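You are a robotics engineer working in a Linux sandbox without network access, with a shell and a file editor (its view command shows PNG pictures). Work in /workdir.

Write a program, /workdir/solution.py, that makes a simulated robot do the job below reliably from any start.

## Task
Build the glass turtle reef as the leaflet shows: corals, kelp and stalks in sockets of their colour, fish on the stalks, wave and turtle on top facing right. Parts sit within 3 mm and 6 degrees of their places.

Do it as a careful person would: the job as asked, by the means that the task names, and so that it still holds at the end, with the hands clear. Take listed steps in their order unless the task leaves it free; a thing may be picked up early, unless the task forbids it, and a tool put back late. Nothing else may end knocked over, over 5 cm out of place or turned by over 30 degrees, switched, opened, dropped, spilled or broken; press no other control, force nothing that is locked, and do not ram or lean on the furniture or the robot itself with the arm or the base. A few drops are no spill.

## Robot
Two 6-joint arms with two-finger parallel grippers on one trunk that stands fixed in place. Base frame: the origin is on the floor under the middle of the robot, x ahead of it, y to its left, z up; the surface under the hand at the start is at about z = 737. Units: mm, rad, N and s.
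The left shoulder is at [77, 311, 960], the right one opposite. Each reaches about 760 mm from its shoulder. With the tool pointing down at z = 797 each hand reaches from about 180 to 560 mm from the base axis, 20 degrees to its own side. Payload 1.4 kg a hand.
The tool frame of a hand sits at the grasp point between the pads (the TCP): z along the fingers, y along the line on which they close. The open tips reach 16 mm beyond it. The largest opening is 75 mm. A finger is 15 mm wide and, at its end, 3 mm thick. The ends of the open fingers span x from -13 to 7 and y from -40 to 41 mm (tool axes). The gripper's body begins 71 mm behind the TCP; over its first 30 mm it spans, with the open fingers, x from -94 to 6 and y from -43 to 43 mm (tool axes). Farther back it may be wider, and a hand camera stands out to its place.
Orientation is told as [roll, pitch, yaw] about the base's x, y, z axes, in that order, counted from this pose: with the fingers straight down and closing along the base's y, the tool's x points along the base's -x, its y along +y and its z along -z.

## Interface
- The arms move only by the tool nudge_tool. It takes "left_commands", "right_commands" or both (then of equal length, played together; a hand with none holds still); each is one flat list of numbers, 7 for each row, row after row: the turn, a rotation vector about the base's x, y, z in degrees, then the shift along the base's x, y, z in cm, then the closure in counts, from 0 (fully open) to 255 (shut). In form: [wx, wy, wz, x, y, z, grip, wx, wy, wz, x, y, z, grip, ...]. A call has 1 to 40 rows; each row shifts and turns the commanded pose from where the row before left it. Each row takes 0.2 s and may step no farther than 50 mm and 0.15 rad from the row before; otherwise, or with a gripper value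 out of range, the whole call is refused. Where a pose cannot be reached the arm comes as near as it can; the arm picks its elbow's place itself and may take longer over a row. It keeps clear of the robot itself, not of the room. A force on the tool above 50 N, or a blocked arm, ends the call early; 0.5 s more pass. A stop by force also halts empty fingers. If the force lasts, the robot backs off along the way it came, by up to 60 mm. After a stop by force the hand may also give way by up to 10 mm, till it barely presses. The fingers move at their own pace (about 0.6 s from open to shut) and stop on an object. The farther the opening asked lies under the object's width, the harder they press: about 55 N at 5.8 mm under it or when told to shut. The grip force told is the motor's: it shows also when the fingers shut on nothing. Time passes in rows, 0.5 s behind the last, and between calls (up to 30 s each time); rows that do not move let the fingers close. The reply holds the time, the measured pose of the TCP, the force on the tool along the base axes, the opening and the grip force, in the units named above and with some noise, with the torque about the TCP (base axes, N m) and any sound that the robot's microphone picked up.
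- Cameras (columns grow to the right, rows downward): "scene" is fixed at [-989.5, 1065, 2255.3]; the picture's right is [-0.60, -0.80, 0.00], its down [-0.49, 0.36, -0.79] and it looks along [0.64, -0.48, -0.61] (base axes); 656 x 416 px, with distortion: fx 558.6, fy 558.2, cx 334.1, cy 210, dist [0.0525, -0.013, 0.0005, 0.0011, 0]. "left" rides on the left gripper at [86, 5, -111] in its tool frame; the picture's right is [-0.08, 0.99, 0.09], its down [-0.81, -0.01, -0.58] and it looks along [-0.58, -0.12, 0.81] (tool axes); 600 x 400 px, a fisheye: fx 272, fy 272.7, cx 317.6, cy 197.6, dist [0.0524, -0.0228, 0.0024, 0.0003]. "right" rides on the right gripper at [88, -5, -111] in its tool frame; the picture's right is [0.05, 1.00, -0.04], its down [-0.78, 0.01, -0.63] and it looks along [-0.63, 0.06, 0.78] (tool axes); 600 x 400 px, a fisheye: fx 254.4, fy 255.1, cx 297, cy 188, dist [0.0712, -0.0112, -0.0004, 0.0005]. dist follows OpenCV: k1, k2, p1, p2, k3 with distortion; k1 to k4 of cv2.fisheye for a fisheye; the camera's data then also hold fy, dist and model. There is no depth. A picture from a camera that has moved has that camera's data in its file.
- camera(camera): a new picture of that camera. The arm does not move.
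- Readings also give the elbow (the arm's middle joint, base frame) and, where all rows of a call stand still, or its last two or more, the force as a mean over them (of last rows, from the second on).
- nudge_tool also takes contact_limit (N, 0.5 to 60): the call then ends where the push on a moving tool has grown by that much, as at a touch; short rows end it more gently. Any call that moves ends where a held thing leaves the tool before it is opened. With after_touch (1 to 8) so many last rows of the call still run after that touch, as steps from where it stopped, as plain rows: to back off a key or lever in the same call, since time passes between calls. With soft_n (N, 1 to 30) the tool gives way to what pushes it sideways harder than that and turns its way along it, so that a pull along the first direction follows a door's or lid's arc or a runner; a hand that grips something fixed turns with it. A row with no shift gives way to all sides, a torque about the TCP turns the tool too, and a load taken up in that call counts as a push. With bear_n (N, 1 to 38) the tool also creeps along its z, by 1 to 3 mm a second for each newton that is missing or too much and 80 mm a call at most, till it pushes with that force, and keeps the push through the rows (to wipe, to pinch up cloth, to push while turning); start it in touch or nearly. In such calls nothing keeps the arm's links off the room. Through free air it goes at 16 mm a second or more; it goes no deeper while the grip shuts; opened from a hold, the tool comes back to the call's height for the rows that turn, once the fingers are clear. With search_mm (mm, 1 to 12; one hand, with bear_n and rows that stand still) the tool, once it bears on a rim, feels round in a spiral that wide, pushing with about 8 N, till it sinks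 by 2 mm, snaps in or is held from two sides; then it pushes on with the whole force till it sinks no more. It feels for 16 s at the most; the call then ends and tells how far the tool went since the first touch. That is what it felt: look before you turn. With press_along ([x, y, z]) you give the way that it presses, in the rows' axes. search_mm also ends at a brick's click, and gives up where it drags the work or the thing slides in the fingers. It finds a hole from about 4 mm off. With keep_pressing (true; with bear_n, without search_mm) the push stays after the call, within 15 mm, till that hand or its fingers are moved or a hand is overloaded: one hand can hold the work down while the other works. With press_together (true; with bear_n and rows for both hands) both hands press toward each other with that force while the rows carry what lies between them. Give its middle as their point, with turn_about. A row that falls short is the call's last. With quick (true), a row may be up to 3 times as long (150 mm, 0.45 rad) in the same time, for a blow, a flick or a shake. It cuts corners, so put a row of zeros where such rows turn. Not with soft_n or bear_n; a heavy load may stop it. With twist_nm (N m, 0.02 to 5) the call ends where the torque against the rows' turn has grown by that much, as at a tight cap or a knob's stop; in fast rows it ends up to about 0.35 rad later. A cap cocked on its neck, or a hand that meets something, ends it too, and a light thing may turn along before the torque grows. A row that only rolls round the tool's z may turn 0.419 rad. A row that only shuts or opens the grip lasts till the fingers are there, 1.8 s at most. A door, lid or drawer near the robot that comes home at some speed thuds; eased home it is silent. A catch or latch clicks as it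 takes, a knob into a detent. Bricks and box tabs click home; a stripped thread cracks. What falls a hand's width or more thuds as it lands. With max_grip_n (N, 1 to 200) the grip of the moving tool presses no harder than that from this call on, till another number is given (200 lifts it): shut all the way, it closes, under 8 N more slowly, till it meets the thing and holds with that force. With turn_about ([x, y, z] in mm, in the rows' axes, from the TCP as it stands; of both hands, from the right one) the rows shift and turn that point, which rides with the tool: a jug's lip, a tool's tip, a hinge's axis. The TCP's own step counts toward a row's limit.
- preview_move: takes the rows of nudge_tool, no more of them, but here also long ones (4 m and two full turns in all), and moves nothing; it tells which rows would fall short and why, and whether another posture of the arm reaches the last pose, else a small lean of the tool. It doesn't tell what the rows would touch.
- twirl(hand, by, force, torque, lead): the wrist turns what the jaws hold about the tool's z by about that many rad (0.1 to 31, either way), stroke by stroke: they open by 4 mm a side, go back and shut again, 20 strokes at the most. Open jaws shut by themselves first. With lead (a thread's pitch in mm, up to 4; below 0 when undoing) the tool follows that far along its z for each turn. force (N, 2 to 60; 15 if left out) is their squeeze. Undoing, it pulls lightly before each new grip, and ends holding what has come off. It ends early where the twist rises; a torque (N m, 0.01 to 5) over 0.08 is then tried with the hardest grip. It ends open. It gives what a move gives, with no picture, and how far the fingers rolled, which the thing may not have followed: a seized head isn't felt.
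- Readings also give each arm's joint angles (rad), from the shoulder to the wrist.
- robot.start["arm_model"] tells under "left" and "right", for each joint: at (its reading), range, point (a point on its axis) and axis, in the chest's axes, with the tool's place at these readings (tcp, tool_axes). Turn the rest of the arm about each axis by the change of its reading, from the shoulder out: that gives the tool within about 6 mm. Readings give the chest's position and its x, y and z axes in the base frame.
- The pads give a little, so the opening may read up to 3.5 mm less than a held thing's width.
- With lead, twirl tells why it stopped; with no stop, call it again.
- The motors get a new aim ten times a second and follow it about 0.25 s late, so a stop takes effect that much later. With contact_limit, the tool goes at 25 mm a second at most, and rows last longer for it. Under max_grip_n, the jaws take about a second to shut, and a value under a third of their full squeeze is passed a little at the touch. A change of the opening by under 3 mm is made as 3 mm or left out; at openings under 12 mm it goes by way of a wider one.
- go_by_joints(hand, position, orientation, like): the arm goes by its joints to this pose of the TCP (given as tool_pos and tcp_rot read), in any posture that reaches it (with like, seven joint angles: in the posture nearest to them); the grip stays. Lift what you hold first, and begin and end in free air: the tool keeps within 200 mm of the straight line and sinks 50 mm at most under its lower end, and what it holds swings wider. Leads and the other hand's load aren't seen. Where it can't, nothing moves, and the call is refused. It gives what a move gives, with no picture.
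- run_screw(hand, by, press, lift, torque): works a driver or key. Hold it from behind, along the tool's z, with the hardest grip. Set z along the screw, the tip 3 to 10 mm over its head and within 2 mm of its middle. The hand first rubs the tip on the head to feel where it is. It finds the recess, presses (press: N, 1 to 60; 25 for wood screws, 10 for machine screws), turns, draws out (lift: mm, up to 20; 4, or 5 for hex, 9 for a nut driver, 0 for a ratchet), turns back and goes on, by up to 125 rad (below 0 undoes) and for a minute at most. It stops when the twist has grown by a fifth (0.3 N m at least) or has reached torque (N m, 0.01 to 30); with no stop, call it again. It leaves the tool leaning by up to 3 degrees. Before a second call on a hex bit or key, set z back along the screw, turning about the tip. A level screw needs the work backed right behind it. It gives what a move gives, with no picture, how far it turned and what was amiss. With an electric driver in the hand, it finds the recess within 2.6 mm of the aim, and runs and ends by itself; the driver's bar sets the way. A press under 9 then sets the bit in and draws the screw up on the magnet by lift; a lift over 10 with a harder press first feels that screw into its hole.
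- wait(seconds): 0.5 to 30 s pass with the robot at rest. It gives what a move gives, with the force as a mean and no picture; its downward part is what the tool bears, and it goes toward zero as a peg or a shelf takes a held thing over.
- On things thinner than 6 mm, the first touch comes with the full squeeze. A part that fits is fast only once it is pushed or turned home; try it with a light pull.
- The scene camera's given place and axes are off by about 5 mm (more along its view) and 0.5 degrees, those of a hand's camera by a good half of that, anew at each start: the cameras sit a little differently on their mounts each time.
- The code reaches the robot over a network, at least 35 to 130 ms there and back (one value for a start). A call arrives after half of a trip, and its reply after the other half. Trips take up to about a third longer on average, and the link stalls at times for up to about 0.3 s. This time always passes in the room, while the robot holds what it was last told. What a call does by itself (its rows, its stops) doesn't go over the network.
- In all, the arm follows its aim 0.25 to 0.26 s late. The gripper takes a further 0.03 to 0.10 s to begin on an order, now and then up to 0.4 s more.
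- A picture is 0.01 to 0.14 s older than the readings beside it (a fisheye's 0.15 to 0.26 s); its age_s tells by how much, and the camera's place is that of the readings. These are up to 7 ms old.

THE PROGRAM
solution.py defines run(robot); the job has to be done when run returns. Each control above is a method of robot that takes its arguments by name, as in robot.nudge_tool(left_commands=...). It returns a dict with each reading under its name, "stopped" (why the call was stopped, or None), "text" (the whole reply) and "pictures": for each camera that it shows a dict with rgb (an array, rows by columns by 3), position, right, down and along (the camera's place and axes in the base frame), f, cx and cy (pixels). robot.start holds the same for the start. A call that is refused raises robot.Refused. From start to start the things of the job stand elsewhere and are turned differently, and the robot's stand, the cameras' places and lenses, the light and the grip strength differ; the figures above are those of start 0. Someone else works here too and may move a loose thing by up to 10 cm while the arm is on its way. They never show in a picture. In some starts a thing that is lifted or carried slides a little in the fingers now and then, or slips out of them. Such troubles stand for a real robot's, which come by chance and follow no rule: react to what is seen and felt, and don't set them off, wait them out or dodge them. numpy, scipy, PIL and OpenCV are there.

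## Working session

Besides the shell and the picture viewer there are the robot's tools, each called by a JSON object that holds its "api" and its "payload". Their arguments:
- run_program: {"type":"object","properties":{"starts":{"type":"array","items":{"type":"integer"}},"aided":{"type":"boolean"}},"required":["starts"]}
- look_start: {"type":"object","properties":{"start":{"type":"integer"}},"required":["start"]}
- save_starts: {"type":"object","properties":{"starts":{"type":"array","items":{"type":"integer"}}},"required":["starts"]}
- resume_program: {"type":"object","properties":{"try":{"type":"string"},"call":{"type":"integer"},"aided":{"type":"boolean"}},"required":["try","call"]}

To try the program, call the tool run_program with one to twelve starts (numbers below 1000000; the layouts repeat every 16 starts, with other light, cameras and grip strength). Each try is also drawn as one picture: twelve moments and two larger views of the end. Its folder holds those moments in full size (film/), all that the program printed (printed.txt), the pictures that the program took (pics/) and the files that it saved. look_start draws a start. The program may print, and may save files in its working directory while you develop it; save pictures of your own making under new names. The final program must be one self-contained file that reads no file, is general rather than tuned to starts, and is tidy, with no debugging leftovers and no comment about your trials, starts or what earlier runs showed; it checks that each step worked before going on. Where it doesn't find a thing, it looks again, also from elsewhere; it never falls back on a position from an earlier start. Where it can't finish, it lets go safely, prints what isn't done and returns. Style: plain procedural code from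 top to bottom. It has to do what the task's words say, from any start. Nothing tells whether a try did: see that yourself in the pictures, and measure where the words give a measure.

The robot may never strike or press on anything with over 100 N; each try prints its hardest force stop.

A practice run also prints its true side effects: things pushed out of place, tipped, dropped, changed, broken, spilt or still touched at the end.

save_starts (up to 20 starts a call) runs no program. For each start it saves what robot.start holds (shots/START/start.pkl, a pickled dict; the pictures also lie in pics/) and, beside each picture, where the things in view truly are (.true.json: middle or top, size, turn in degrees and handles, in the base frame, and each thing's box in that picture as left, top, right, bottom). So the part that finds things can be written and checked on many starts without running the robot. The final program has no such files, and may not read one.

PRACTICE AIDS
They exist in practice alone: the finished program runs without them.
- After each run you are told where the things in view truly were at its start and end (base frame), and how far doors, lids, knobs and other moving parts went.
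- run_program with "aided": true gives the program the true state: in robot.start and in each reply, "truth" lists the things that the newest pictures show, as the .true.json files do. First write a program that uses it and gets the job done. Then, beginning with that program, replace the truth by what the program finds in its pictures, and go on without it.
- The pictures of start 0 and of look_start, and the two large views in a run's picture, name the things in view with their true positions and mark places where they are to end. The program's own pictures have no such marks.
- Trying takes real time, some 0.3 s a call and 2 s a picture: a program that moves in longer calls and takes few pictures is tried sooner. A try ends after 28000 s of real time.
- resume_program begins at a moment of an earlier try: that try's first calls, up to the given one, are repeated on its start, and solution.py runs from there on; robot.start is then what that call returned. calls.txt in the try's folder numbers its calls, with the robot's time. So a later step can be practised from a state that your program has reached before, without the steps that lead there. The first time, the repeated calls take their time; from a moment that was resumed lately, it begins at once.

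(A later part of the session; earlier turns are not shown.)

```bash
cd /workdir; ls; wc -l src/*.py
```

```text
dev
pics
runs
shots
solution.py
src
start0
tmp
  166 src/a_geom.py
   67 src/b_kit.py
  120 src/b_parts.py
  122 src/c_state.py
  203 src/d_see.py
  322 src/e_find.py
   74 src/f_move.py
  210 src/g_plan.py
   82 src/h_survey.py
  156 src/i_grip.py
  158 src/j_handle.py
   62 src/z_run.py
 1742 total
```

```bash
cd /workdir; cat src/a_geom.py src/b_kit.py src/b_parts.py src/c_state.py
```

```text
from functools import lru_cache

import cv2
import numpy as np
from scipy import ndimage
from scipy.linalg import block_diag
from scipy.optimize import linear_sum_assignment
from scipy.spatial import ConvexHull, cKDTree
from scipy.spatial.transform import Rotation

# ---------------------------------------------------------------- poses (4 x 4, mm)

HANDS = ("left", "right")
DOWN = np.diag([-1.0, 1.0, -1.0])
EX, EY, EZ = np.eye(3)


def unit(v):
    return v / (np.linalg.norm(v, axis=-1, keepdims=True) + 1e-12)


def turn(vector):
    vector = np.array(vector, float)
    return cv2.Rodrigues(vector)[0] if vector.ndim == 1 else Rotation.from_rotvec(vector).as_matrix()


def turn_vector(matrix):
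    return Rotation.from_matrix(matrix).as_rotvec()


def pose(axes=None, place=(0, 0, 0)):
    axes = np.eye(3) if axes is None else np.asarray(axes)
    place = np.asarray(place, float)
    out = np.zeros(np.broadcast_shapes(axes.shape[:-2], place.shape[:-1]) + (4, 4))
    out[..., :3, :3] = axes
    out[..., :3, 3] = place
    out[..., 3, 3] = 1
    return out


def inverse(t):
    return np.linalg.inv(t)


def apply(t, points):
    """The points as seen from outside a pose, or from outside each of many poses."""
    turned = np.asarray(points, t.dtype) @ np.swapaxes(t[..., :3, :3], -1, -2)
    return turned + (t[:3, 3] if t.ndim == 2 else t[..., None, :3, 3])


def shifted(t, by):
    out = np.array(t)
    out[..., :3, 3] += by
    return out


def nudged(t, step):
    """The pose turned about its own origin by step[:3] and shifted by step[3:], both in outer axes."""
    return pose(turn(step[..., :3]) @ t[..., :3, :3], t[..., :3, 3] + step[..., 3:6])


def difference(a, b):
    """The step that nudges b into a."""
    return np.r_[turn_vector(a[:3, :3] @ b[:3, :3].T), a[:3, 3] - b[:3, 3]]


def wrap(angle):
    return (angle + np.pi) % (2 * np.pi) - np.pi


def tool_axes(yaw, lean):
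    """Fingers that close on a level line and lean from straight down toward the heading yaw."""
    yaw, lean = np.broadcast_arrays(np.asarray(yaw, float), np.asarray(lean, float))
    y = np.stack([-np.sin(yaw), np.cos(yaw), 0 * yaw], -1)
    z = np.stack([np.cos(yaw) * np.sin(lean), np.sin(yaw) * np.sin(lean), -np.cos(lean)], -1)
    return np.stack([np.cross(y, z), y, z], -1)


# ---------------------------------------------------------------- the arms

ARM_FOOT = {"left": np.array([60.0, 300.0, 960.0]), "right": np.array([60.0, -300.0, 960.0])}
LINKS = np.array([[0, 0, 0], [20, 0, 0], [0, 0, 264], [-60, 0, 245], [0, 0, 74], [0, 0, 0], [44, 0, 166.3]], float)
AXES = np.array([EZ, EY, EY, EY, -EX, EZ])
JOINT_LOW = np.array([-2.0, -1.45, 0.55, -1.47, -1.45, -1.98])
JOINT_HIGH = np.array([2.0, 1.98, 2.8, 1.47, 1.45, 1.98])


def arm_chain(hand, q):
    """The poses of the six links and of the tool."""
    links = [pose(None, ARM_FOOT[hand])]
    for j in range(6):
        links.append(links[-1] @ pose(turn(AXES[j] * q[..., j, None]), LINKS[j]))
    return links[1:] + [links[-1] @ pose(None, LINKS[6])]


def arm_joints(hand, t):
    """Joint angles for tool poses, and how far (rad) they stay inside their ranges; below 0 is out of reach."""
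    x, z = t[..., :3, 0], t[..., :3, 2]
    wrist = t[..., :3, 3] - LINKS[6, 0] * x - LINKS[6, 2] * z - ARM_FOOT[hand]
    q1 = np.arctan2(wrist[..., 1], wrist[..., 0])
    out = np.stack([np.cos(q1), np.sin(q1), 0 * q1], -1)
    side = np.cross(EZ, out)
    slope = np.arctan2((z * out).sum(-1), z[..., 2]) % (2 * np.pi)
    q5 = np.arcsin(np.clip((z * side).sum(-1), -1, 1))
    ahead = np.hypot(wrist[..., 0], wrist[..., 1]) - LINKS[1, 0] - LINKS[4, 2] * np.sin(slope)
    up = wrist[..., 2] - LINKS[4, 2] * np.cos(slope)
    upper, fore = LINKS[2, 2], np.linalg.norm(LINKS[3])
    cosine = (ahead ** 2 + up ** 2 - upper ** 2 - fore ** 2) / (2 * upper * fore)
    bend = np.arccos(np.clip(cosine, -1, 1))
    q2 = np.arctan2(ahead, up) - np.arctan2(fore * np.sin(bend), upper + fore * np.cos(bend))
    q3 = bend - np.arctan2(LINKS[3, 0], LINKS[3, 2])
    x0 = out * np.cos(slope)[..., None] - EZ * np.sin(slope)[..., None]
    q6 = np.arctan2((np.cross(x0, x) * z).sum(-1), (x0 * x).sum(-1))
    q = np.stack([q1, q2, q3, slope - q2 - q3, q5, q6], -1)
    room = np.minimum(q - JOINT_LOW, JOINT_HIGH - q).min(-1) - np.maximum(cosine - 1, 0)
    return q, room


# ---------------------------------------------------------------- cameras


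def camera_pose(picture):
    axes = np.column_stack([picture["right"], picture["down"], picture["along"]])
    return pose(Rotation.from_matrix(axes).as_matrix(), picture["position"])


def project(lens, points):
    """Pixels of points given in the camera's axes."""
    k = lens["dist"]
    x, y, z = points[..., 0], points[..., 1], points[..., 2]
    if lens["model"] == "fisheye":
        r = np.hypot(x, y) + 1e-9
        angle = np.minimum(np.arctan2(r, z), 1.7)
        a2 = angle * angle
        gain = angle * (1 + a2 * (k[0] + a2 * (k[1] + a2 * (k[2] + a2 * k[3])))) / r
        u, v = x * gain, y * gain
    else:
        x, y = x / np.maximum(z, 1), y / np.maximum(z, 1)
        r2 = np.minimum(x * x + y * y, 1.5)
        gain = 1 + r2 * (k[0] + r2 * (k[1] + r2 * k[4]))
        u = x * gain + 2 * k[2] * x * y + k[3] * (r2 + 2 * x * x)
        v = y * gain + k[2] * (r2 + 2 * y * y) + 2 * k[3] * x * y
    return np.stack([lens["f"] * u + lens["cx"], lens["fy"] * v + lens["cy"]], -1)


def rays(lens, pixels):
    """Unit directions, in the camera's axes, through pixels of a fisheye."""
    k = lens["dist"]
    pixels = np.asarray(pixels, float)
    u, v = (pixels[..., 0] - lens["cx"]) / lens["f"], (pixels[..., 1] - lens["cy"]) / lens["fy"]
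    r = np.hypot(u, v) + 1e-9
    angle = r
    for _ in range(8):
        a2 = angle * angle
        angle = r / (1 + a2 * (k[0] + a2 * (k[1] + a2 * (k[2] + a2 * k[3]))))
    return np.stack([u / r * np.sin(angle), v / r * np.sin(angle), np.cos(angle)], -1)


def sample(image, pixels):
    """The image between its pixels; 0 outside."""
    flat = np.asarray(pixels, np.float32).reshape(-1, 2)
    count = len(flat)
    grid = np.zeros((count // 512 + 1, 512, 2), np.float32)
    grid.reshape(-1, 2)[:count] = flat
    values = cv2.remap(image, grid, None, cv2.INTER_LINEAR)
    return values.reshape((-1,) + image.shape[2:])[:count].reshape(np.shape(pixels)[:-1] + image.shape[2:])


# ---------------------------------------------------------------- the kit
# Board frame: origin on the mat under the middle between the racks, x away from the robot, y to its left.
# These are the kit's proportions; its size and place are measured at each start.

COLOURS = dict(mat=(81, 80, 80), table=(168, 165, 162), wood=(188, 142, 96), sand=(226, 214, 188),
               label=(212, 203, 178), hole=(60, 45, 30), gold=(150, 102, 36), teal=(72, 178, 170),
               orange=(222, 130, 76), green=(78, 147, 66), purple=(145, 87, 172), pink=(222, 118, 164),
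               yellow=(230, 205, 82))
SOCKETS = np.array([
    (67.30, 0.83), (63.37, 32.97), (51.00, 63.77), (28.33, 87.49), (-3.67, 93.43),
    (-31.61, 76.34), (-48.42, 48.64), (-56.41, 16.35), (-56.29, -17.18), (-48.15, -49.25),
    (-31.16, -76.80), (-3.15, -93.54), (28.86, -87.22), (51.25, -63.17), (63.54, -32.33)])
RINGS = "teal orange green purple teal orange pink yellow yellow pink purple teal orange green purple".split()
RACK_HOLES = np.array([(x, y) for x in (-66.0, 0.0, 66.0) for y in (-265, -215, -165, 165, 215, 265)])
RACK_TOP, BASE_TOP, TABLE_TOP = 17.1, 19.6, -9.5
MAT = (-197.8, 103.9, -292.4, 292.6)
RACKS = [(-80.9, 81.6, 150.0, 280.4), (-80.9, 81.6, -280.4, -150.0)]
MOUND_SLOT = np.array([5.0, 0.0, 40.2])
WAVE_STAND = np.array([-146.05, 80.25, 18.9])
TURTLE_STAND = np.array([-146.0, -70.6, 18.9])
FISH_STANDS = np.array([(-136.3, y, 7.4) for y in (250.3, 179.2, -189.8)])
LEAFLET_FOOT, LEAFLET_HEIGHT = 108.0, 240.0
BASE_RADII = np.array([77.3, 109.5])
CLEATS = [(-79.3, 0.0, 180.0), (-57.5, 81.5, 145.0), (5.0, 115.5, 90.0), (67.5, 81.5, 35.0),
          (-57.5, -81.5, -145.0), (5.0, -115.5, -90.0), (67.5, -81.5, -35.0)]
CLEAT_SIZE = (5.5, 11.3, 7.5)


def board_edges():
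    """Points on the board's sharp edges: place, outward direction, inner and outer colour, strictness."""
    rows = []

    def oval(middle, radii, count, inner, outer, strict):
        for a in np.arange(count) * 2 * np.pi / count:
            way = np.array([np.cos(a), np.sin(a)])
            rows.append(np.r_[middle + np.r_[way * radii, 0], unit(way / radii), 0,
                              COLOURS[inner], COLOURS[outer], strict])

    def frame(middle, half, gap, inner, outer, strict, yaw=0.0):
        axes = turn(EZ * np.radians(yaw)).T
        for k in (0, 1):
            count = max(2, round(2 * half[1 - k] / gap) - 1)
            for side in (-1, 1):
                for along in np.linspace(-1, 1, count + 2)[1:-1]:
                    rows.append(np.r_[middle + axes[k] * side * half[k] + axes[1 - k] * along * half[1 - k],
                                      axes[k] * side, COLOURS[inner], COLOURS[outer], strict])

    def slab(box, z, *look):
        frame(np.array([sum(box[:2]) / 2, sum(box[2:]) / 2, z]), ((box[1] - box[0]) / 2, (box[3] - box[2]) / 2), *look)

    for place, colour in zip(SOCKETS, RINGS):
        oval(np.r_[place, BASE_TOP], 10.66, 20, colour, "sand", 0.8)
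    oval(np.r_[MOUND_SLOT[:2], BASE_TOP], BASE_RADII, 64, "sand", "mat", 0.1)
    for rack in RACKS:
        slab(rack, RACK_TOP, 6, "wood", "mat", 0.2)
    slab(MAT, 0, 9, "mat", "table", 0.2)
    slab((-195.5, -180.0, 198.1, 284.1), 0, 6, "label", "mat", 0.7)
    slab((-43.9, -34.5, -13.3, 13.3), BASE_TOP, 4, "gold", "sand", 0.7)
    frame(WAVE_STAND, (18.8, 17.1), 5, "wood", "mat", 0.2)
    frame(WAVE_STAND, (7.85, 5.0), 3, "hole", "wood", 0.2)
    frame(MOUND_SLOT, (7.57, 4.71), 3, "hole", "sand", 0.6)
    return np.array(rows)


EDGES = board_edges()


# ---------------------------------------------------------------- the parts
# Each part is a few convex pieces in a frame of its own: origin at its foot, z up, x the way it faces.
# A piece has a colour and a weight that tells how closely it follows the true outline.

WOOD_HUE = 33
HUES = dict(red=(6, 13, 0.47), orange=(20.5, 8.5, 0.55), yellow=(48, 11, 0.5), green=(98, 32, 0.25),
            teal=(158, 32, 0.12), purple=(290, 38, 0.2), pink=(344, 23, 0.17))
BALL = 1.02 * np.array([(np.sqrt(1 - z * z) * np.cos(2.4 * k), np.sqrt(1 - z * z) * np.sin(2.4 * k), z)
                        for k, z in enumerate(np.linspace(-0.99, 0.99, 90))])


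def box_corners(low, high):
    return np.array([(x, y, z) for x in (low[0], high[0]) for y in (low[1], high[1]) for z in (low[2], high[2])], float)


def block(x, y, bottom, top):
    return box_corners((-x, -y, bottom), (x, y, top))


def drum(*rims):
    """A round body through these rims: radius (or the two radii of an oval) and height."""
    angles = np.arange(20) * np.pi / 10
    return np.vstack([np.c_[np.c_[np.cos(angles), np.sin(angles)] * r, np.full(20, z)] for r, z in rims])


def egg(*middle_and_radii):
    return BALL * middle_and_radii[3:] + middle_and_radii[:3]


def limb(*eggs):
    return [np.r_[egg(*a), egg(*b)] for a, b in zip(eggs, eggs[1:])]


def pieces(colour, weight, *bodies):
    return [dict(hull=body[ConvexHull(body).vertices], colour=colour, weight=weight) for body in bodies]


def coral(colour, weight, *crown):
    return (pieces(colour, 1, drum((3.8, 0), (3.8, 12.6)), drum((8.4, 12.6), (8.4, 20)))
            + pieces(colour, weight, *crown))


def turtle():
    flippers = (limb((16.1, 16.4, 20.8, 4.2, 4.2, 2.7), (17.3, 27.2, 19.8, 5.4, 5.4, 2.1),
                     (12, 37.9, 18.6, 4.8, 4.8, 1), (0, 46.6, 16.2, 1.2, 1.2, 0.7))
                + limb((-18.9, 12.9, 19.1, 5.1, 5.1, 1.6), (-27.7, 19.6, 16.4, 2, 2, 0.8)))
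    return pieces("green", 1, block(5.2, 3.6, 0, 12), block(9, 8, 12, 15), egg(0.2, 0, 22.4, 23.1, 18, 8.2),
                  egg(28.8, 0, 25.4, 8.8, 5.4, 5.8), *flippers, *(flipper * (1, -1, 1) for flipper in flippers))


def fish():
    tail = np.r_[box_corners((-14.5, -1.5, 14.6), (-14, 1.5, 18.6)), box_corners((-19.2, -1, 11.3), (-19, 1, 21.7))]
    return pieces("red", 1, drum((7.1, 0), (7.1, 9.1)), egg(0, 0, 16.6, 14.5, 7.4, 8), tail)


def wave():
    body = limb((-0.7, 0, 23.6, 8.7, 11.5, 4), (-6, 0, 34.6, 10, 15, 10), (-13.2, 0, 50, 8.6, 20, 8.6),
                (-14.8, 0, 64.1, 7.5, 21.5, 7.5), (-12.5, 0, 76.4, 6.2, 23, 6.2), (-3.4, 0, 89.1, 5, 23.5, 5),
                (8.2, 0, 94.5, 4.7, 22.3, 4.7), (22.4, 0, 94.3, 4, 20.3, 4), (33.1, 0, 88.2, 4, 16.5, 4),
                (36.6, 0, 78.3, 3, 14.5, 3), (32.2, 0, 68.5, 1.5, 10, 1.5), (25.1, 0, 68.7, 1, 4, 1))
    return (pieces("glass", 1, block(4.2, 7.3, 0, 15.6), block(10.3, 11.6, 15.6, 22.2), *body)
            + pieces("white", 0, block(10.6, 9.4, -17, 0) + SADDLE))


def saddle_creases():
    """Points on the edges of the wave's white saddle: place, direction and the normals of the two faces."""
    rows = []
    for k in range(4):
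        out, along = turn(EZ * k * np.pi / 2).T[:2]
        for half, side in (((10.6, 9.4, 0), out), ((5.4, 3.8, 0), EZ)):
            for t in np.linspace(-0.85, 0.85, int(1.5 * half[0])):
                rows.append(np.r_[SADDLE + (out + t * along) * half, along, EZ, side])
        rows += [np.r_[SADDLE + (out + along) * (10.6, 9.4, 0) - EZ * down, EZ, out, along] for down in range(1, 11)]
    return np.array(rows)


SADDLE = np.array([3.75, 0.0, 111.3])
CREASES = saddle_creases()
SHAPES = dict(
    anemone=coral("pink", 0.1, drum((6.5, 20), (10.5, 37), (6, 42))),
    brain=coral("yellow", 1, egg(0, 0, 27.7, 11.1, 11.1, 10.6)),
    staghorn=coral("orange", 0, drum((3, 20), (9.9, 42), (4, 48.2))),
    sponge=coral("purple", 0.1, drum((8, 20), (8.8, 39), (6, 46.5))),
    kelp=coral("green", 0.05, drum((3, 20), (7, 35), (7, 52), (3, 68.7))),
    stalk=pieces("teal", 1, drum((3.78, 0), (3.78, 62.4))),
    fish=fish(), wave=wave(), turtle=turtle())
PEGS = ("anemone", "brain", "staghorn", "sponge", "stalk", "kelp")


def core_points(shape):
    """Points well inside a part's coloured pieces."""
    random, points = np.random.default_rng(0), []
    for piece in shape:
        if piece["colour"] == shape[0]["colour"]:
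            hull, middle = piece["hull"], piece["hull"].mean(0)
            ends = random.choice(hull, (2, int(np.sqrt(ConvexHull(hull).area))))
            mixed = ends[0] + (ends[1] - ends[0]) * random.uniform(0, 0.5, (ends.shape[1], 1))
            points.append(middle + (mixed - middle) * (0.9 if piece["weight"] == 1 else (0.4, 0.4, 0.9)))
    return random.permutation(np.vstack(points))[:110]


CORES = {kind: core_points(shape) for kind, shape in SHAPES.items()}
FIXTURES = ([box_corners((x0, y0, 0), (x1, y1, z)) for (x0, x1, y0, y1), z in zip([MAT] + RACKS, (0, RACK_TOP, RACK_TOP))]
            + [drum((r, z)) + EX * MOUND_SLOT[0] for r, z in ((BASE_RADII + 1, BASE_TOP), (35, 28), (30, 35), (25, MOUND_SLOT[2]))]
            + [apply(pose(turn(EZ * np.radians(yaw)), (x, y, 0)), block(*CLEAT_SIZE[:2], 0, CLEAT_SIZE[2])) for x, y, yaw in CLEATS]
            + [block(18.8, 17.1, 0, 0) + WAVE_STAND, block(12.5, 13.5, 0, 0) + TURTLE_STAND]
            + [drum((r, z)) + place for place in FISH_STANDS for r, z in ((10.5, 0), (3.6, 7.3))])
DEPTHS = dict(dict.fromkeys(PEGS, 12.6), stalk=14.0, fish=8.0, wave=15.6, turtle=12.0)


def leaflet():
    """The leaflet's steps in their order: each part, and where its foot enters and which way it faces."""
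    pegs = [(kind, pose(None, np.r_[SOCKETS[k], BASE_TOP])) for kind in PEGS for k in np.argsort(-SOCKETS[:, 0])
            if RINGS[k] == SHAPES[kind][0]["colour"]]
    top = BASE_TOP - DEPTHS["stalk"] + SHAPES["stalk"][0]["hull"][:, 2].max()
    fishes = [("fish", pose(turn(EZ * np.radians(yaw)), np.r_[SOCKETS[k], top])) for k, yaw in ((0, 90), (4, 180), (11, 0))]
    mound = pose(turn(-EZ * np.pi / 2), MOUND_SLOT)
    return pegs + fishes + [("wave", mound), ("turtle", mound @ pose(None, SADDLE - EZ * DEPTHS["wave"]))]


# ---------------------------------------------------------------- where the hands truly are
# The readings come from the motors. Every hand picture of the board tells the camera's true pose, and all
# of them together tell the board's place and size and each arm's joint zeros, footing and camera seat.

JOB = {}
ARM = {}
PLAY = np.radians([0.07, 0.0, 0.0, 0.0, 0.06, 0.05])
ARM_SPREAD = np.r_[np.radians([0.5, 0.5, 0.6, 2.5, 2.5, 3.0]), np.radians([0.3, 1.0, 0.3]), 5, 4, 5,
                   np.radians([0.25] * 3), 2.5, 2.5, 2.5]
SLOT = {"left": slice(5, 23), "right": slice(23, 41)}


def read_pose(hand):
    reading = JOB["reading"]
    return pose(Rotation.from_euler("xyz", reading[hand + "_tcp_rot"]).as_matrix() @ DOWN, reading[hand + "_tool_pos"])


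def other_hand(hand):
    return HANDS[hand == HANDS[0]]


def opening(hand):
    return JOB["reading"][hand + "_opening"]


def size():
    return JOB["fit"][4]


def begin(robot):
    usual = np.r_[470.0, 0.0, 755.0, 0.0, 1.0, np.zeros(36)]
    JOB.update(robot=robot, reading=robot.start, fit=usual.copy(), usual=usual, sightings=[],
               things=[dict(kind=kind, pose=None, hand=None, spot=None, goal=None, vague=False) for kind, _ in leaflet()],
               spread=np.r_[300.0, 300.0, 20.0, 1.0, 0.04, ARM_SPREAD, ARM_SPREAD])
    for hand in HANDS:
        now, lens = read_pose(hand), robot.start["pictures"][hand]
        pixels = np.indices(lens["rgb"].shape[:2])[::-1].transpose(1, 2, 0)
        ARM[hand] = dict(command=now, grip=0, slack=np.zeros(6), held=None, last=None, colours=dict(mat=[], sand=[], wood=[]),
                         seat=inverse(now) @ camera_pose(lens), lens=lens, rays=rays(lens, pixels))


def board_from_base(hand=None, fit=None):
    fit = JOB["fit"] if fit is None else fit
    footing = nudged(np.eye(4), fit[SLOT[hand]][6:12]) if hand else np.eye(4)
    return footing @ inverse(pose(turn(EZ * fit[3]), fit[:3]))


def camera_seat(hand, fit=None):
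    return nudged(ARM[hand]["seat"], (JOB["fit"] if fit is None else fit)[SLOT[hand]][12:18])


def joint_errors(hand, q, fit=None):
    """What the joints' zeros and the sag under the arm's weight add to their readings."""
    slope = q[..., 1] + q[..., 2] + q[..., 3]
    sag = np.zeros(np.shape(q))
    sag[..., 1] = 0.005 * np.sin(q[..., 1])
    sag[..., 3] = 0.011 * np.sin(slope) * np.cos(q[..., 4])
    sag[..., 4] = 0.003 * np.cos(slope) * np.sin(q[..., 4])
    return sag + (JOB["fit"] if fit is None else fit)[SLOT[hand]][:6]


def true_pose(hand, q, fit=None):
    return board_from_base(hand, fit) @ arm_chain(hand, q + joint_errors(hand, q, fit))[-1]


def motor_joints(hand, tools):
    """Joint readings that bring the tool to poses on the board, and the room left in the joints' ranges."""
    q = arm_joints(hand, inverse(board_from_base(hand)) @ tools)[0]
    q = q - joint_errors(hand, q)
    return q, np.minimum(q - JOINT_LOW, JOINT_HIGH - q).min(-1)


def local_error(hand, tool):
    """What the last picture showed beyond the fit, fading with the way from there."""
    if ARM[hand]["last"] is None:
        return np.zeros(6)
    there, error = ARM[hand]["last"]
    way = difference(tool, there)
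    return error * np.exp(-(np.linalg.norm(way[3:]) / 120) ** 2 - (np.linalg.norm(way[:3]) / 0.6) ** 2)


def tool_now(hand):
    tool = true_pose(hand, arm_joints(hand, read_pose(hand))[0] + ARM[hand]["slack"])
    return nudged(tool, local_error(hand, tool))


def wobble(hand, q):
    """The covariance of what the fit can't foretell of a camera's pose."""
    camera = true_pose(hand, q) @ camera_seat(hand)
    steps = np.array([difference(true_pose(hand, q + e) @ camera_seat(hand), camera)
                      for e in np.diag(np.radians([0.07, 0.05, 0.05, 0.07, 0.07, 0.08]))])
    return steps.T @ steps + np.diag([0.0006] * 3 + [0.25] * 3) ** 2


def sighting_error(sighting, fit):
    seen = pose(sighting["camera"][:3, :3], sighting["camera"][:3, 3] * fit[4] / sighting["size"])
    return difference(true_pose(sighting["hand"], sighting["q"], fit) @ camera_seat(sighting["hand"], fit), seen)


def sighting_slopes(sighting):
    slopes, error = np.zeros((6, 41)), sighting_error(sighting, JOB["fit"])
    for k in [*range(5), *range(41)[SLOT[sighting["hand"]]]]:
        slopes[:, k] = (sighting_error(sighting, JOB["fit"] + 1e-5 * np.eye(41)[k]) - error) / 1e-5
    return slopes


def refit():
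    few = len(JOB["sightings"]) < 12
    for _ in range(3 if few else 1):
        stiffness = np.diag(JOB["spread"] ** -2.0)
        pull = stiffness @ (JOB["fit"] - JOB["usual"])
        for sighting in JOB["sightings"]:
            if few or "slopes" not in sighting:
                sighting["slopes"] = sighting_slopes(sighting)
            error = sighting_error(sighting, JOB["fit"])
            weight = sighting["weight"] / (1 if few else 1 + error @ sighting["weight"] @ error / 30)
            stiffness += sighting["slopes"].T @ weight @ sighting["slopes"]
            pull += sighting["slopes"].T @ weight @ error
        JOB["doubt"] = np.linalg.inv(stiffness)
        JOB["fit"] = JOB["fit"] - JOB["doubt"] @ pull
```

```bash
cd /workdir; cat src/d_see.py src/f_move.py
```

```text
# ---------------------------------------------------------------- pictures

OPPONENT = np.array([[1, -1, 0], [0.5, 0.5, -1], [0.2, 0.2, 0.2]], np.float32).T
FINGER_EDGE = np.array([(7, 19.0, -45), (7, 6.5, -15.5), (7, 1.4, 13), (7, -0.5, 13),
                        (-4, -0.5, 13), (-18, -0.2, -1), (-38, 1.1, -21)])
FINGER_HULLS = [[(7, -0.5, 14.3), (7, 3, 14.3), (-8, -0.5, 14.3), (-8, 3, 14.3), (8, -1, -16), (8, 7, -16), (-36, -1, -16)],
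                [(8, 7, -15), (8, -1, -15), (-36, -1, -16), (8, 21, -45), (8, 27, -62), (-95, -1, -46),
                 (8, -1, -75), (8, 27, -75), (-95, -1, -75)]]
WRIST_HULLS = [box_corners((-80, -36, -150), (-8, 36, -80)), box_corners((-80, -36, -250), (-8, 36, -150)),
               box_corners((-10, -20, -130), (102, 20, -94))]
PLATFORM = box_corners((-300, -445, 0), (162, 445, 853))


def tone(rgb):
    return np.log(np.asarray(rgb, np.float32) + 12) @ OPPONENT


def paint(mask, lens, hulls, value=1):
    """Fills in convex bodies that are given in the camera's axes."""
    for hull in hulls:
        if (hull[:, 2] > 0.1 * np.linalg.norm(hull, axis=1)).all():
            cv2.fillConvexPoly(mask, cv2.convexHull((project(lens, hull) * 8).round().astype(np.int32)), value, shift=3)
    return mask


def hand_hulls(gap):
    fingers = [(np.array(hull) + EY * gap / 2) * (1, side, 1) for hull in FINGER_HULLS for side in (-1, 1)]
    return fingers + [box_corners((-95, y, -90), (9, y + 24, -47)) for y in (-48, -24, 0, 24)]


def open_sight(hand, lens):
    """The pixels of a hand's camera that its own gripper and the lens's rim leave free."""
    rows, columns = np.indices(lens["rgb"].shape[:2])
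    hidden = (np.hypot(columns - lens["cx"], rows - lens["cy"]) > 1.1 * lens["f"]).astype(np.uint8)
    seat = inverse(camera_seat(hand))
    hulls = hand_hulls(opening(hand)) + WRIST_HULLS[:1]
    return 1 - cv2.dilate(paint(hidden, lens, [apply(seat, hull) for hull in hulls]), np.ones((3, 3)))


def past_platform(view):
    """The pixels that look past the robot's own platform."""
    camera = inverse(board_from_base()) @ view["camera"]
    normal = np.cross(PLATFORM[-1] - camera[:3, 3], EY) @ camera[:3, :3]
    return (ARM[view["hand"]]["rays"] @ unit(normal) > 0.02) | (camera[2, 3] < PLATFORM[-1, 2])


def peak(values, index):
    """Where between its neighbours each row's value at index peaks."""
    index = np.clip(index, 1, values.shape[1] - 2)
    a, b, c = (values[np.arange(len(index)), index + k] for k in (-1, 0, 1))
    return index + np.clip(0.5 * (a - c) / np.minimum(a - 2 * b + c, -1e-6), -1, 1)


def find_board_edges(view, camera, free, reach):
    """For the model's edge points that show: the point, the pixel where its edge is seen, and the edge's normal."""
    points, outward, back = EDGES[:, :3] * size(), EDGES[:, 3:6], inverse(camera)
    pixels = project(view, apply(back, points))
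    along = unit(project(view, apply(back, points + np.cross(EZ, outward))) - pixels)
    normal = along[:, ::-1] * (1, -1)
    spread = ((project(view, apply(back, points + outward)) - pixels) * normal).sum(1)
    normal *= np.sign(spread)[:, None]
    steps = np.arange(-reach - 2, reach + 2.01, 0.5)
    grid = pixels[:, None] + normal[:, None] * steps[:, None]
    profile = sum(sample(view["image"], grid + along[:, None] * k) for k in (-1, 0, 1)) / 3
    visible = sample(free, grid) > 0.99
    wanted = tone(EDGES[:, 6:9]) - tone(EDGES[:, 9:12])
    change = tone(profile[:, :-8]) - tone(profile[:, 8:])
    match = (change * unit(wanted)[:, None]).sum(2)
    good = (match > EDGES[:, 12:13] * np.linalg.norm(change, axis=2)) & visible[:, :-8] & visible[:, 8:]
    good &= match > 0.25 * np.linalg.norm(wanted, axis=1)[:, None]
    slope = np.linalg.norm(profile[:, 2:-6] - profile[:, 6:-2], axis=2)
    good &= slope >= ndimage.maximum_filter1d(slope, 3, axis=1, mode="constant", cval=1e9)
    score = good * slope * np.exp(-0.5 * (steps[4:-4] / reach) ** 2)
    offset = steps[4] + 0.5 * peak(slope, score.argmax(1))
    expected = visible[:, len(steps) // 2] & (abs(spread) > 0.3)
    found = expected & (score.max(1) > 8)
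    return points[found], (pixels + normal * offset[:, None])[found], normal[found], expected.sum()


def edge_misses(view, camera, points, pixels, normals):
    """How many pixels each point lies off its edge, and how that changes as the point shifts."""
    local = apply(inverse(camera), points + np.r_[np.zeros((1, 3)), 0.01 * np.eye(3)][:, None])
    miss = ((project(view, local) - pixels) * normals).sum(-1)
    return miss[0], (miss[1:] - miss[0]).T / 0.01


def fit_camera(view, camera, guess, doubt, free, reaches):
    """Lays the board's edges on the picture. Gives the pose, how firmly they hold it, and how many fit of how many."""
    hold = np.linalg.inv(doubt)
    for reach in reaches:
        points, pixels, normals, expected = find_board_edges(view, camera, free, reach)
        for _ in range(4):
            miss, slope = edge_misses(view, camera, points, pixels, normals)
            slopes = -np.c_[np.cross(points - camera[:3, 3], slope), slope]
            weight = 1 / (1 + (miss / (0.3 * reach)) ** 2) ** 2 / (0.2 * reach) ** 2
            firmness = slopes.T @ (slopes * weight[:, None])
            pull = slopes.T @ (weight * miss) + hold @ difference(camera, guess)
            camera = nudged(camera, -np.linalg.solve(firmness + hold, pull))
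    return camera, firmness, (abs(miss) < 0.7).sum(), expected


def search_camera(view, guess, doubt, free):
    """Finds the board from a rough guess: ever narrower draws of poses, scored by the colours they expect."""
    flat = np.array([(x, y, 0) for x in range(-185, 100, 28) for y in range(-280, 290, 28)], float)
    on_rack = (abs(flat[:, 0]) < RACKS[0][1]) & (abs(flat[:, 1]) > RACKS[0][2])
    on_base = np.linalg.norm((flat[:, :2] - MOUND_SLOT[:2]) / BASE_RADII, axis=1) < 1
    flat[:, 2] = RACK_TOP * (on_rack | on_base)
    names = np.where(on_rack, "wood", np.where(on_base, "sand", "mat"))
    edges = EDGES[::3]
    wanted = tone(np.r_[[COLOURS[name] for name in names], edges[:, 6:9], edges[:, 9:12]]) * (1, 1, 1.5)
    random, middle, scatter = np.random.default_rng(0), np.zeros(6), doubt
    for count, blur in ((9000, 9), (2500, 7), (1200, 5), (800, 4), (600, 3), (600, 2), (600, 1.5), (600, 1.5)):
        apart = edges[:, 3:6] * np.where(edges[:, 12:13] > 0.5, 2.5, 2 * blur)
        points = np.r_[flat, edges[:, :3] - apart, edges[:, :3] + apart] * size()
        image = tone(cv2.GaussianBlur(view["image"], (0, 0), blur)) * np.float32((1, 1, 1.5))
        steps = random.multivariate_normal(middle, scatter, count, method="cholesky")
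        scores = []
        for part in np.array_split(steps, count // 300):
            axes = Rotation.from_rotvec(part[:, :3]).as_matrix() @ guess[:3, :3]
            pixels = project(view, ((points - guess[:3, 3] - part[:, None, 3:]) @ axes).astype(np.float32))
            shown = sample(free, pixels)[..., None]
            total = shown.sum(1, keepdims=True) + 1e-3
            a, b = ((c - (c * shown).sum(1, keepdims=True) / total) * shown for c in (sample(image, pixels), wanted))
            alike = (a * b).sum((1, 2)) / np.sqrt((a * a).sum((1, 2)) * (b * b).sum((1, 2)) + 1e-6)
            scores.append(alike * np.minimum(total.ravel() / (0.4 * len(points)), 1))
        best = steps[np.argsort(-np.concatenate(scores))[:30]]
        middle = best[:10].mean(0)
        scatter = 1.3 * np.cov(best.T) + 0.03 * scatter
    return nudged(guess, middle)


def look(hand, touching=False):
    """Takes a picture and works out from the board in it where the camera, and so the tool, truly is."""
    view = dict(JOB["robot"].camera(camera=hand)["pictures"][hand], hand=hand, gap=opening(hand), size=size())
    view["image"] = view["rgb"].astype(np.float32)
    view["sight"] = open_sight(hand, view)
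    q = arm_joints(hand, camera_pose(view) @ inverse(ARM[hand]["seat"]))[0] + ARM[hand]["slack"]
    foretold = true_pose(hand, q)
    guess = foretold @ camera_seat(hand)
    sighting = dict(hand=hand, q=q, camera=guess, size=size())
    slopes, loose = sighting_slopes(sighting), wobble(hand, q)
    doubt = slopes @ JOB["doubt"] @ slopes.T + loose * (9 if touching else 2)
    view.update(camera=guess, other=dict(tool=tool_now(other_hand(hand)), gap=opening(other_hand(hand))))
    view["sight"] *= past_platform(view)
    free = free_sight(view)
    unsure = np.trace(doubt[:3, :3]) > 0.02 ** 2 or np.trace(doubt[3:, 3:]) > 6 ** 2
    for searching in (True,) if unsure else (False, True):
        wide = doubt if unsure or not searching else 16 * doubt
        first = search_camera(view, guess, wide, free) if searching else guess
        camera, firmness, fitting, expected = fit_camera(view, first, guess, wide, free,
                                                         (12, 8, 5, 3, 2) if searching else (6, 3, 2))
        view["located"] = fitting > max(0.35 * expected, 100 if unsure else 25)
        if view["located"] or expected < 60:
            break
    view["camera"] = camera if view["located"] else nudged(foretold, local_error(hand, foretold)) @ camera_seat(hand)
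    view["tool"] = view["camera"] @ inverse(camera_seat(hand))
    note("look", hand, "%d/%d" % (fitting, expected), "S" * searching, difference(view["tool"], foretold) * [57, 57, 57, 1, 1, 1], "" if view["located"] else "NOT LOCATED")  # DEV
    if view["located"]:
        if not touching:
            noise = np.linalg.inv(firmness + 0.01 * np.linalg.inv(doubt))
            JOB["sightings"].append(dict(sighting, camera=camera, weight=np.linalg.inv(loose + noise)))
            refit()
        ARM[hand]["last"] = (view["tool"], difference(camera @ inverse(camera_seat(hand)), true_pose(hand, q)))
    follow_load(hand)
    balance(view)
    keep_view(view)  # DEV
    return view


def seat_camera(hand, views):
    """Finds from the fingers' outlines where the camera sits on the hand."""
    pairs = zip(FINGER_EDGE, FINGER_EDGE[1:], (10, 10, 0, 2, 8, 6))
    edge = np.array([np.r_[a + (b - a) * t, unit(b - a)] for a, b, n in pairs for t in np.linspace(0, 1, n + 2)[1:-1]])
    seat, bloom = camera_seat(hand), 0.4
    for reach in (9, 4, 3):
        misses, slopes = [], []
        for view in views:
            for side in (-1, 1):
                points = (edge[:, :3] + EY * view["gap"] / 2) * (1, side, 1)
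                pixels = project(view, apply(inverse(seat), points))
                ahead = project(view, apply(inverse(seat), points + 0.1 * side * edge[:, 3:] * (1, side, 1)))
                normals = unit(ahead - pixels)[:, ::-1] * (-1, 1)
                steps = np.arange(-reach - 1, reach + 1.01, 0.5)
                profile = sample(view["rgb"].astype(np.float32).mean(2), pixels[:, None] + normals[:, None] * steps[:, None])
                rise = profile[:, 4:] - profile[:, :-4]
                seen = pixels + normals * (steps[2] + 0.5 * peak(rise, rise.argmax(1)))[:, None]
                miss, slope = edge_misses(view, seat, points, seen, normals)
                clear = (rise.max(1) > 22) & (profile[:, 0] < 0.6 * profile[:, -1])
                misses.append(miss[clear])
                slopes.append(-np.c_[slope, np.ones(len(slope))][clear])
        miss, slopes, step = np.concatenate(misses) - bloom, np.vstack(slopes), np.zeros(4)
        for _ in range(6):
            weight = 1 / (1 + ((miss + slopes @ step) / (0.2 * reach)) ** 2)
            step = -np.linalg.solve(slopes.T @ (slopes * weight[:, None]) + np.diag([0.2, 0.2, 0.2, 5]),
                                    slopes.T @ (weight * miss))
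        seat, bloom = shifted(seat, step[:3]), bloom + step[3]
    note("seat", hand, seat[:3, 3] - ARM[hand]["seat"][:3, 3], "kin", JOB["fit"][SLOT[hand]][15:18], "bloom %.2f" % bloom, len(miss), "%.2f" % np.median(abs(miss)))  # DEV
    if (abs(miss) < 0.7).sum() > 60:
        JOB["usual"][SLOT[hand]][15:18] = seat[:3, 3] - ARM[hand]["seat"][:3, 3]
        JOB["spread"][SLOT[hand]][15:18] = 0.3, 0.15, 0.4
        refit()


# ---------------------------------------------------------------- moving


def counts(gap):
    return float(np.clip(round(255 - gap * 3.375), 0, 255))


def follow_load(hand):
    """Keeps the pose of what a hand holds up to date, and notices when it has slipped out."""
    thing = ARM[hand]["held"]
    if thing and opening(hand) < min(3.5, 0.5 * thing["width"]):
        note("DROPPED", thing["kind"], thing["pose"][:3, 3])  # DEV
        ARM[hand]["held"] = None
        lose(thing)
    elif thing:
        thing["pose"] = tool_now(hand) @ thing["seat"]


def play(hand, path, rest=1, **options):
    """Runs through poses of the motors, one a row; True if the hand was not stopped on the way."""
    arm = ARM[hand]
    path = list(path) or [arm["command"]]
    path += [path[-1]] * rest
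    for first in range(0, len(path), 40):
        rows, q = [], arm_joints(hand, read_pose(hand))[0]
        for aim in path[first:first + 40]:
            step = difference(aim, arm["command"])
            rows += [*np.degrees(step[:3]).round(4), *(step[3:] / 10).round(4), arm["grip"]]
            arm["command"] = aim
        JOB["reading"] = JOB["robot"].nudge_tool(**{hand + "_commands": [float(v) for v in rows]}, **options)
        arm["slack"] = np.clip(arm["slack"] + q - arm_joints(hand, read_pose(hand))[0], -PLAY, PLAY)
        lag = difference(arm["command"], read_pose(hand))
        note(" move", hand, len(rows) // 7, "at", tool_now(hand)[:3, 3], "lag", lag[3:], "%.1f" % np.degrees(np.linalg.norm(lag[:3])), "F", JOB["reading"][hand + "_wrist_force"], "gap", opening(hand), JOB["reading"][hand + "_grasp_force"], JOB["reading"]["stopped"] or "", extra_text(JOB["reading"]))  # DEV
        follow_load(hand)
        if JOB["reading"]["stopped"] or "out of reach" in JOB["reading"]["text"] or np.linalg.norm(lag[3:]) > 25:
            arm["command"] = read_pose(hand)
            return False
    return True


def motor_pose(hand, tool):
    """The pose to command so that the tool truly gets to this pose on the board."""
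    q = motor_joints(hand, nudged(tool, -local_error(hand, tool)))[0]
    link = arm_joints(hand, read_pose(hand))[0] + ARM[hand]["slack"]
    return arm_chain(hand, q - np.clip(ARM[hand]["slack"] + 3 * (link - q), -PLAY, PLAY))[-1]


def line(a, b, stride, twist=0.1):
    """Poses from a (left out) to b, at most stride mm and twist rad apart."""
    way = difference(b, a)
    count = int(max(1, np.ceil(np.linalg.norm(way[3:]) / stride), np.ceil(np.linalg.norm(way[:3]) / twist)))
    return [nudged(a, way * k / count) for k in range(1, count + 1)]


def glide(hand, tool, stride=10.0, rest=1, **options):
    """A straight move to a pose on the board."""
    return play(hand, line(ARM[hand]["command"], motor_pose(hand, tool), stride), rest, **options)


def settle(hand, tool, spot, within):
    """Leads the command on past the joints' friction, till the spot that rides with the tool is where it should be."""
    rider = apply(inverse(tool), spot)
    for k in range(5):
        miss = spot - apply(tool_now(hand), rider)
        step = board_from_base(hand)[:3, :3].T @ np.clip(0.8 * miss, -2.5, 2.5)
        if np.linalg.norm(miss * (1, 1, 0.7)) < within or k == 4 or not play(hand, [shifted(ARM[hand]["command"], step)]):
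            return np.linalg.norm(miss)


def grip(hand, gap, **options):
    ARM[hand]["grip"] = counts(gap)
    return play(hand, [], 2, **options)
```

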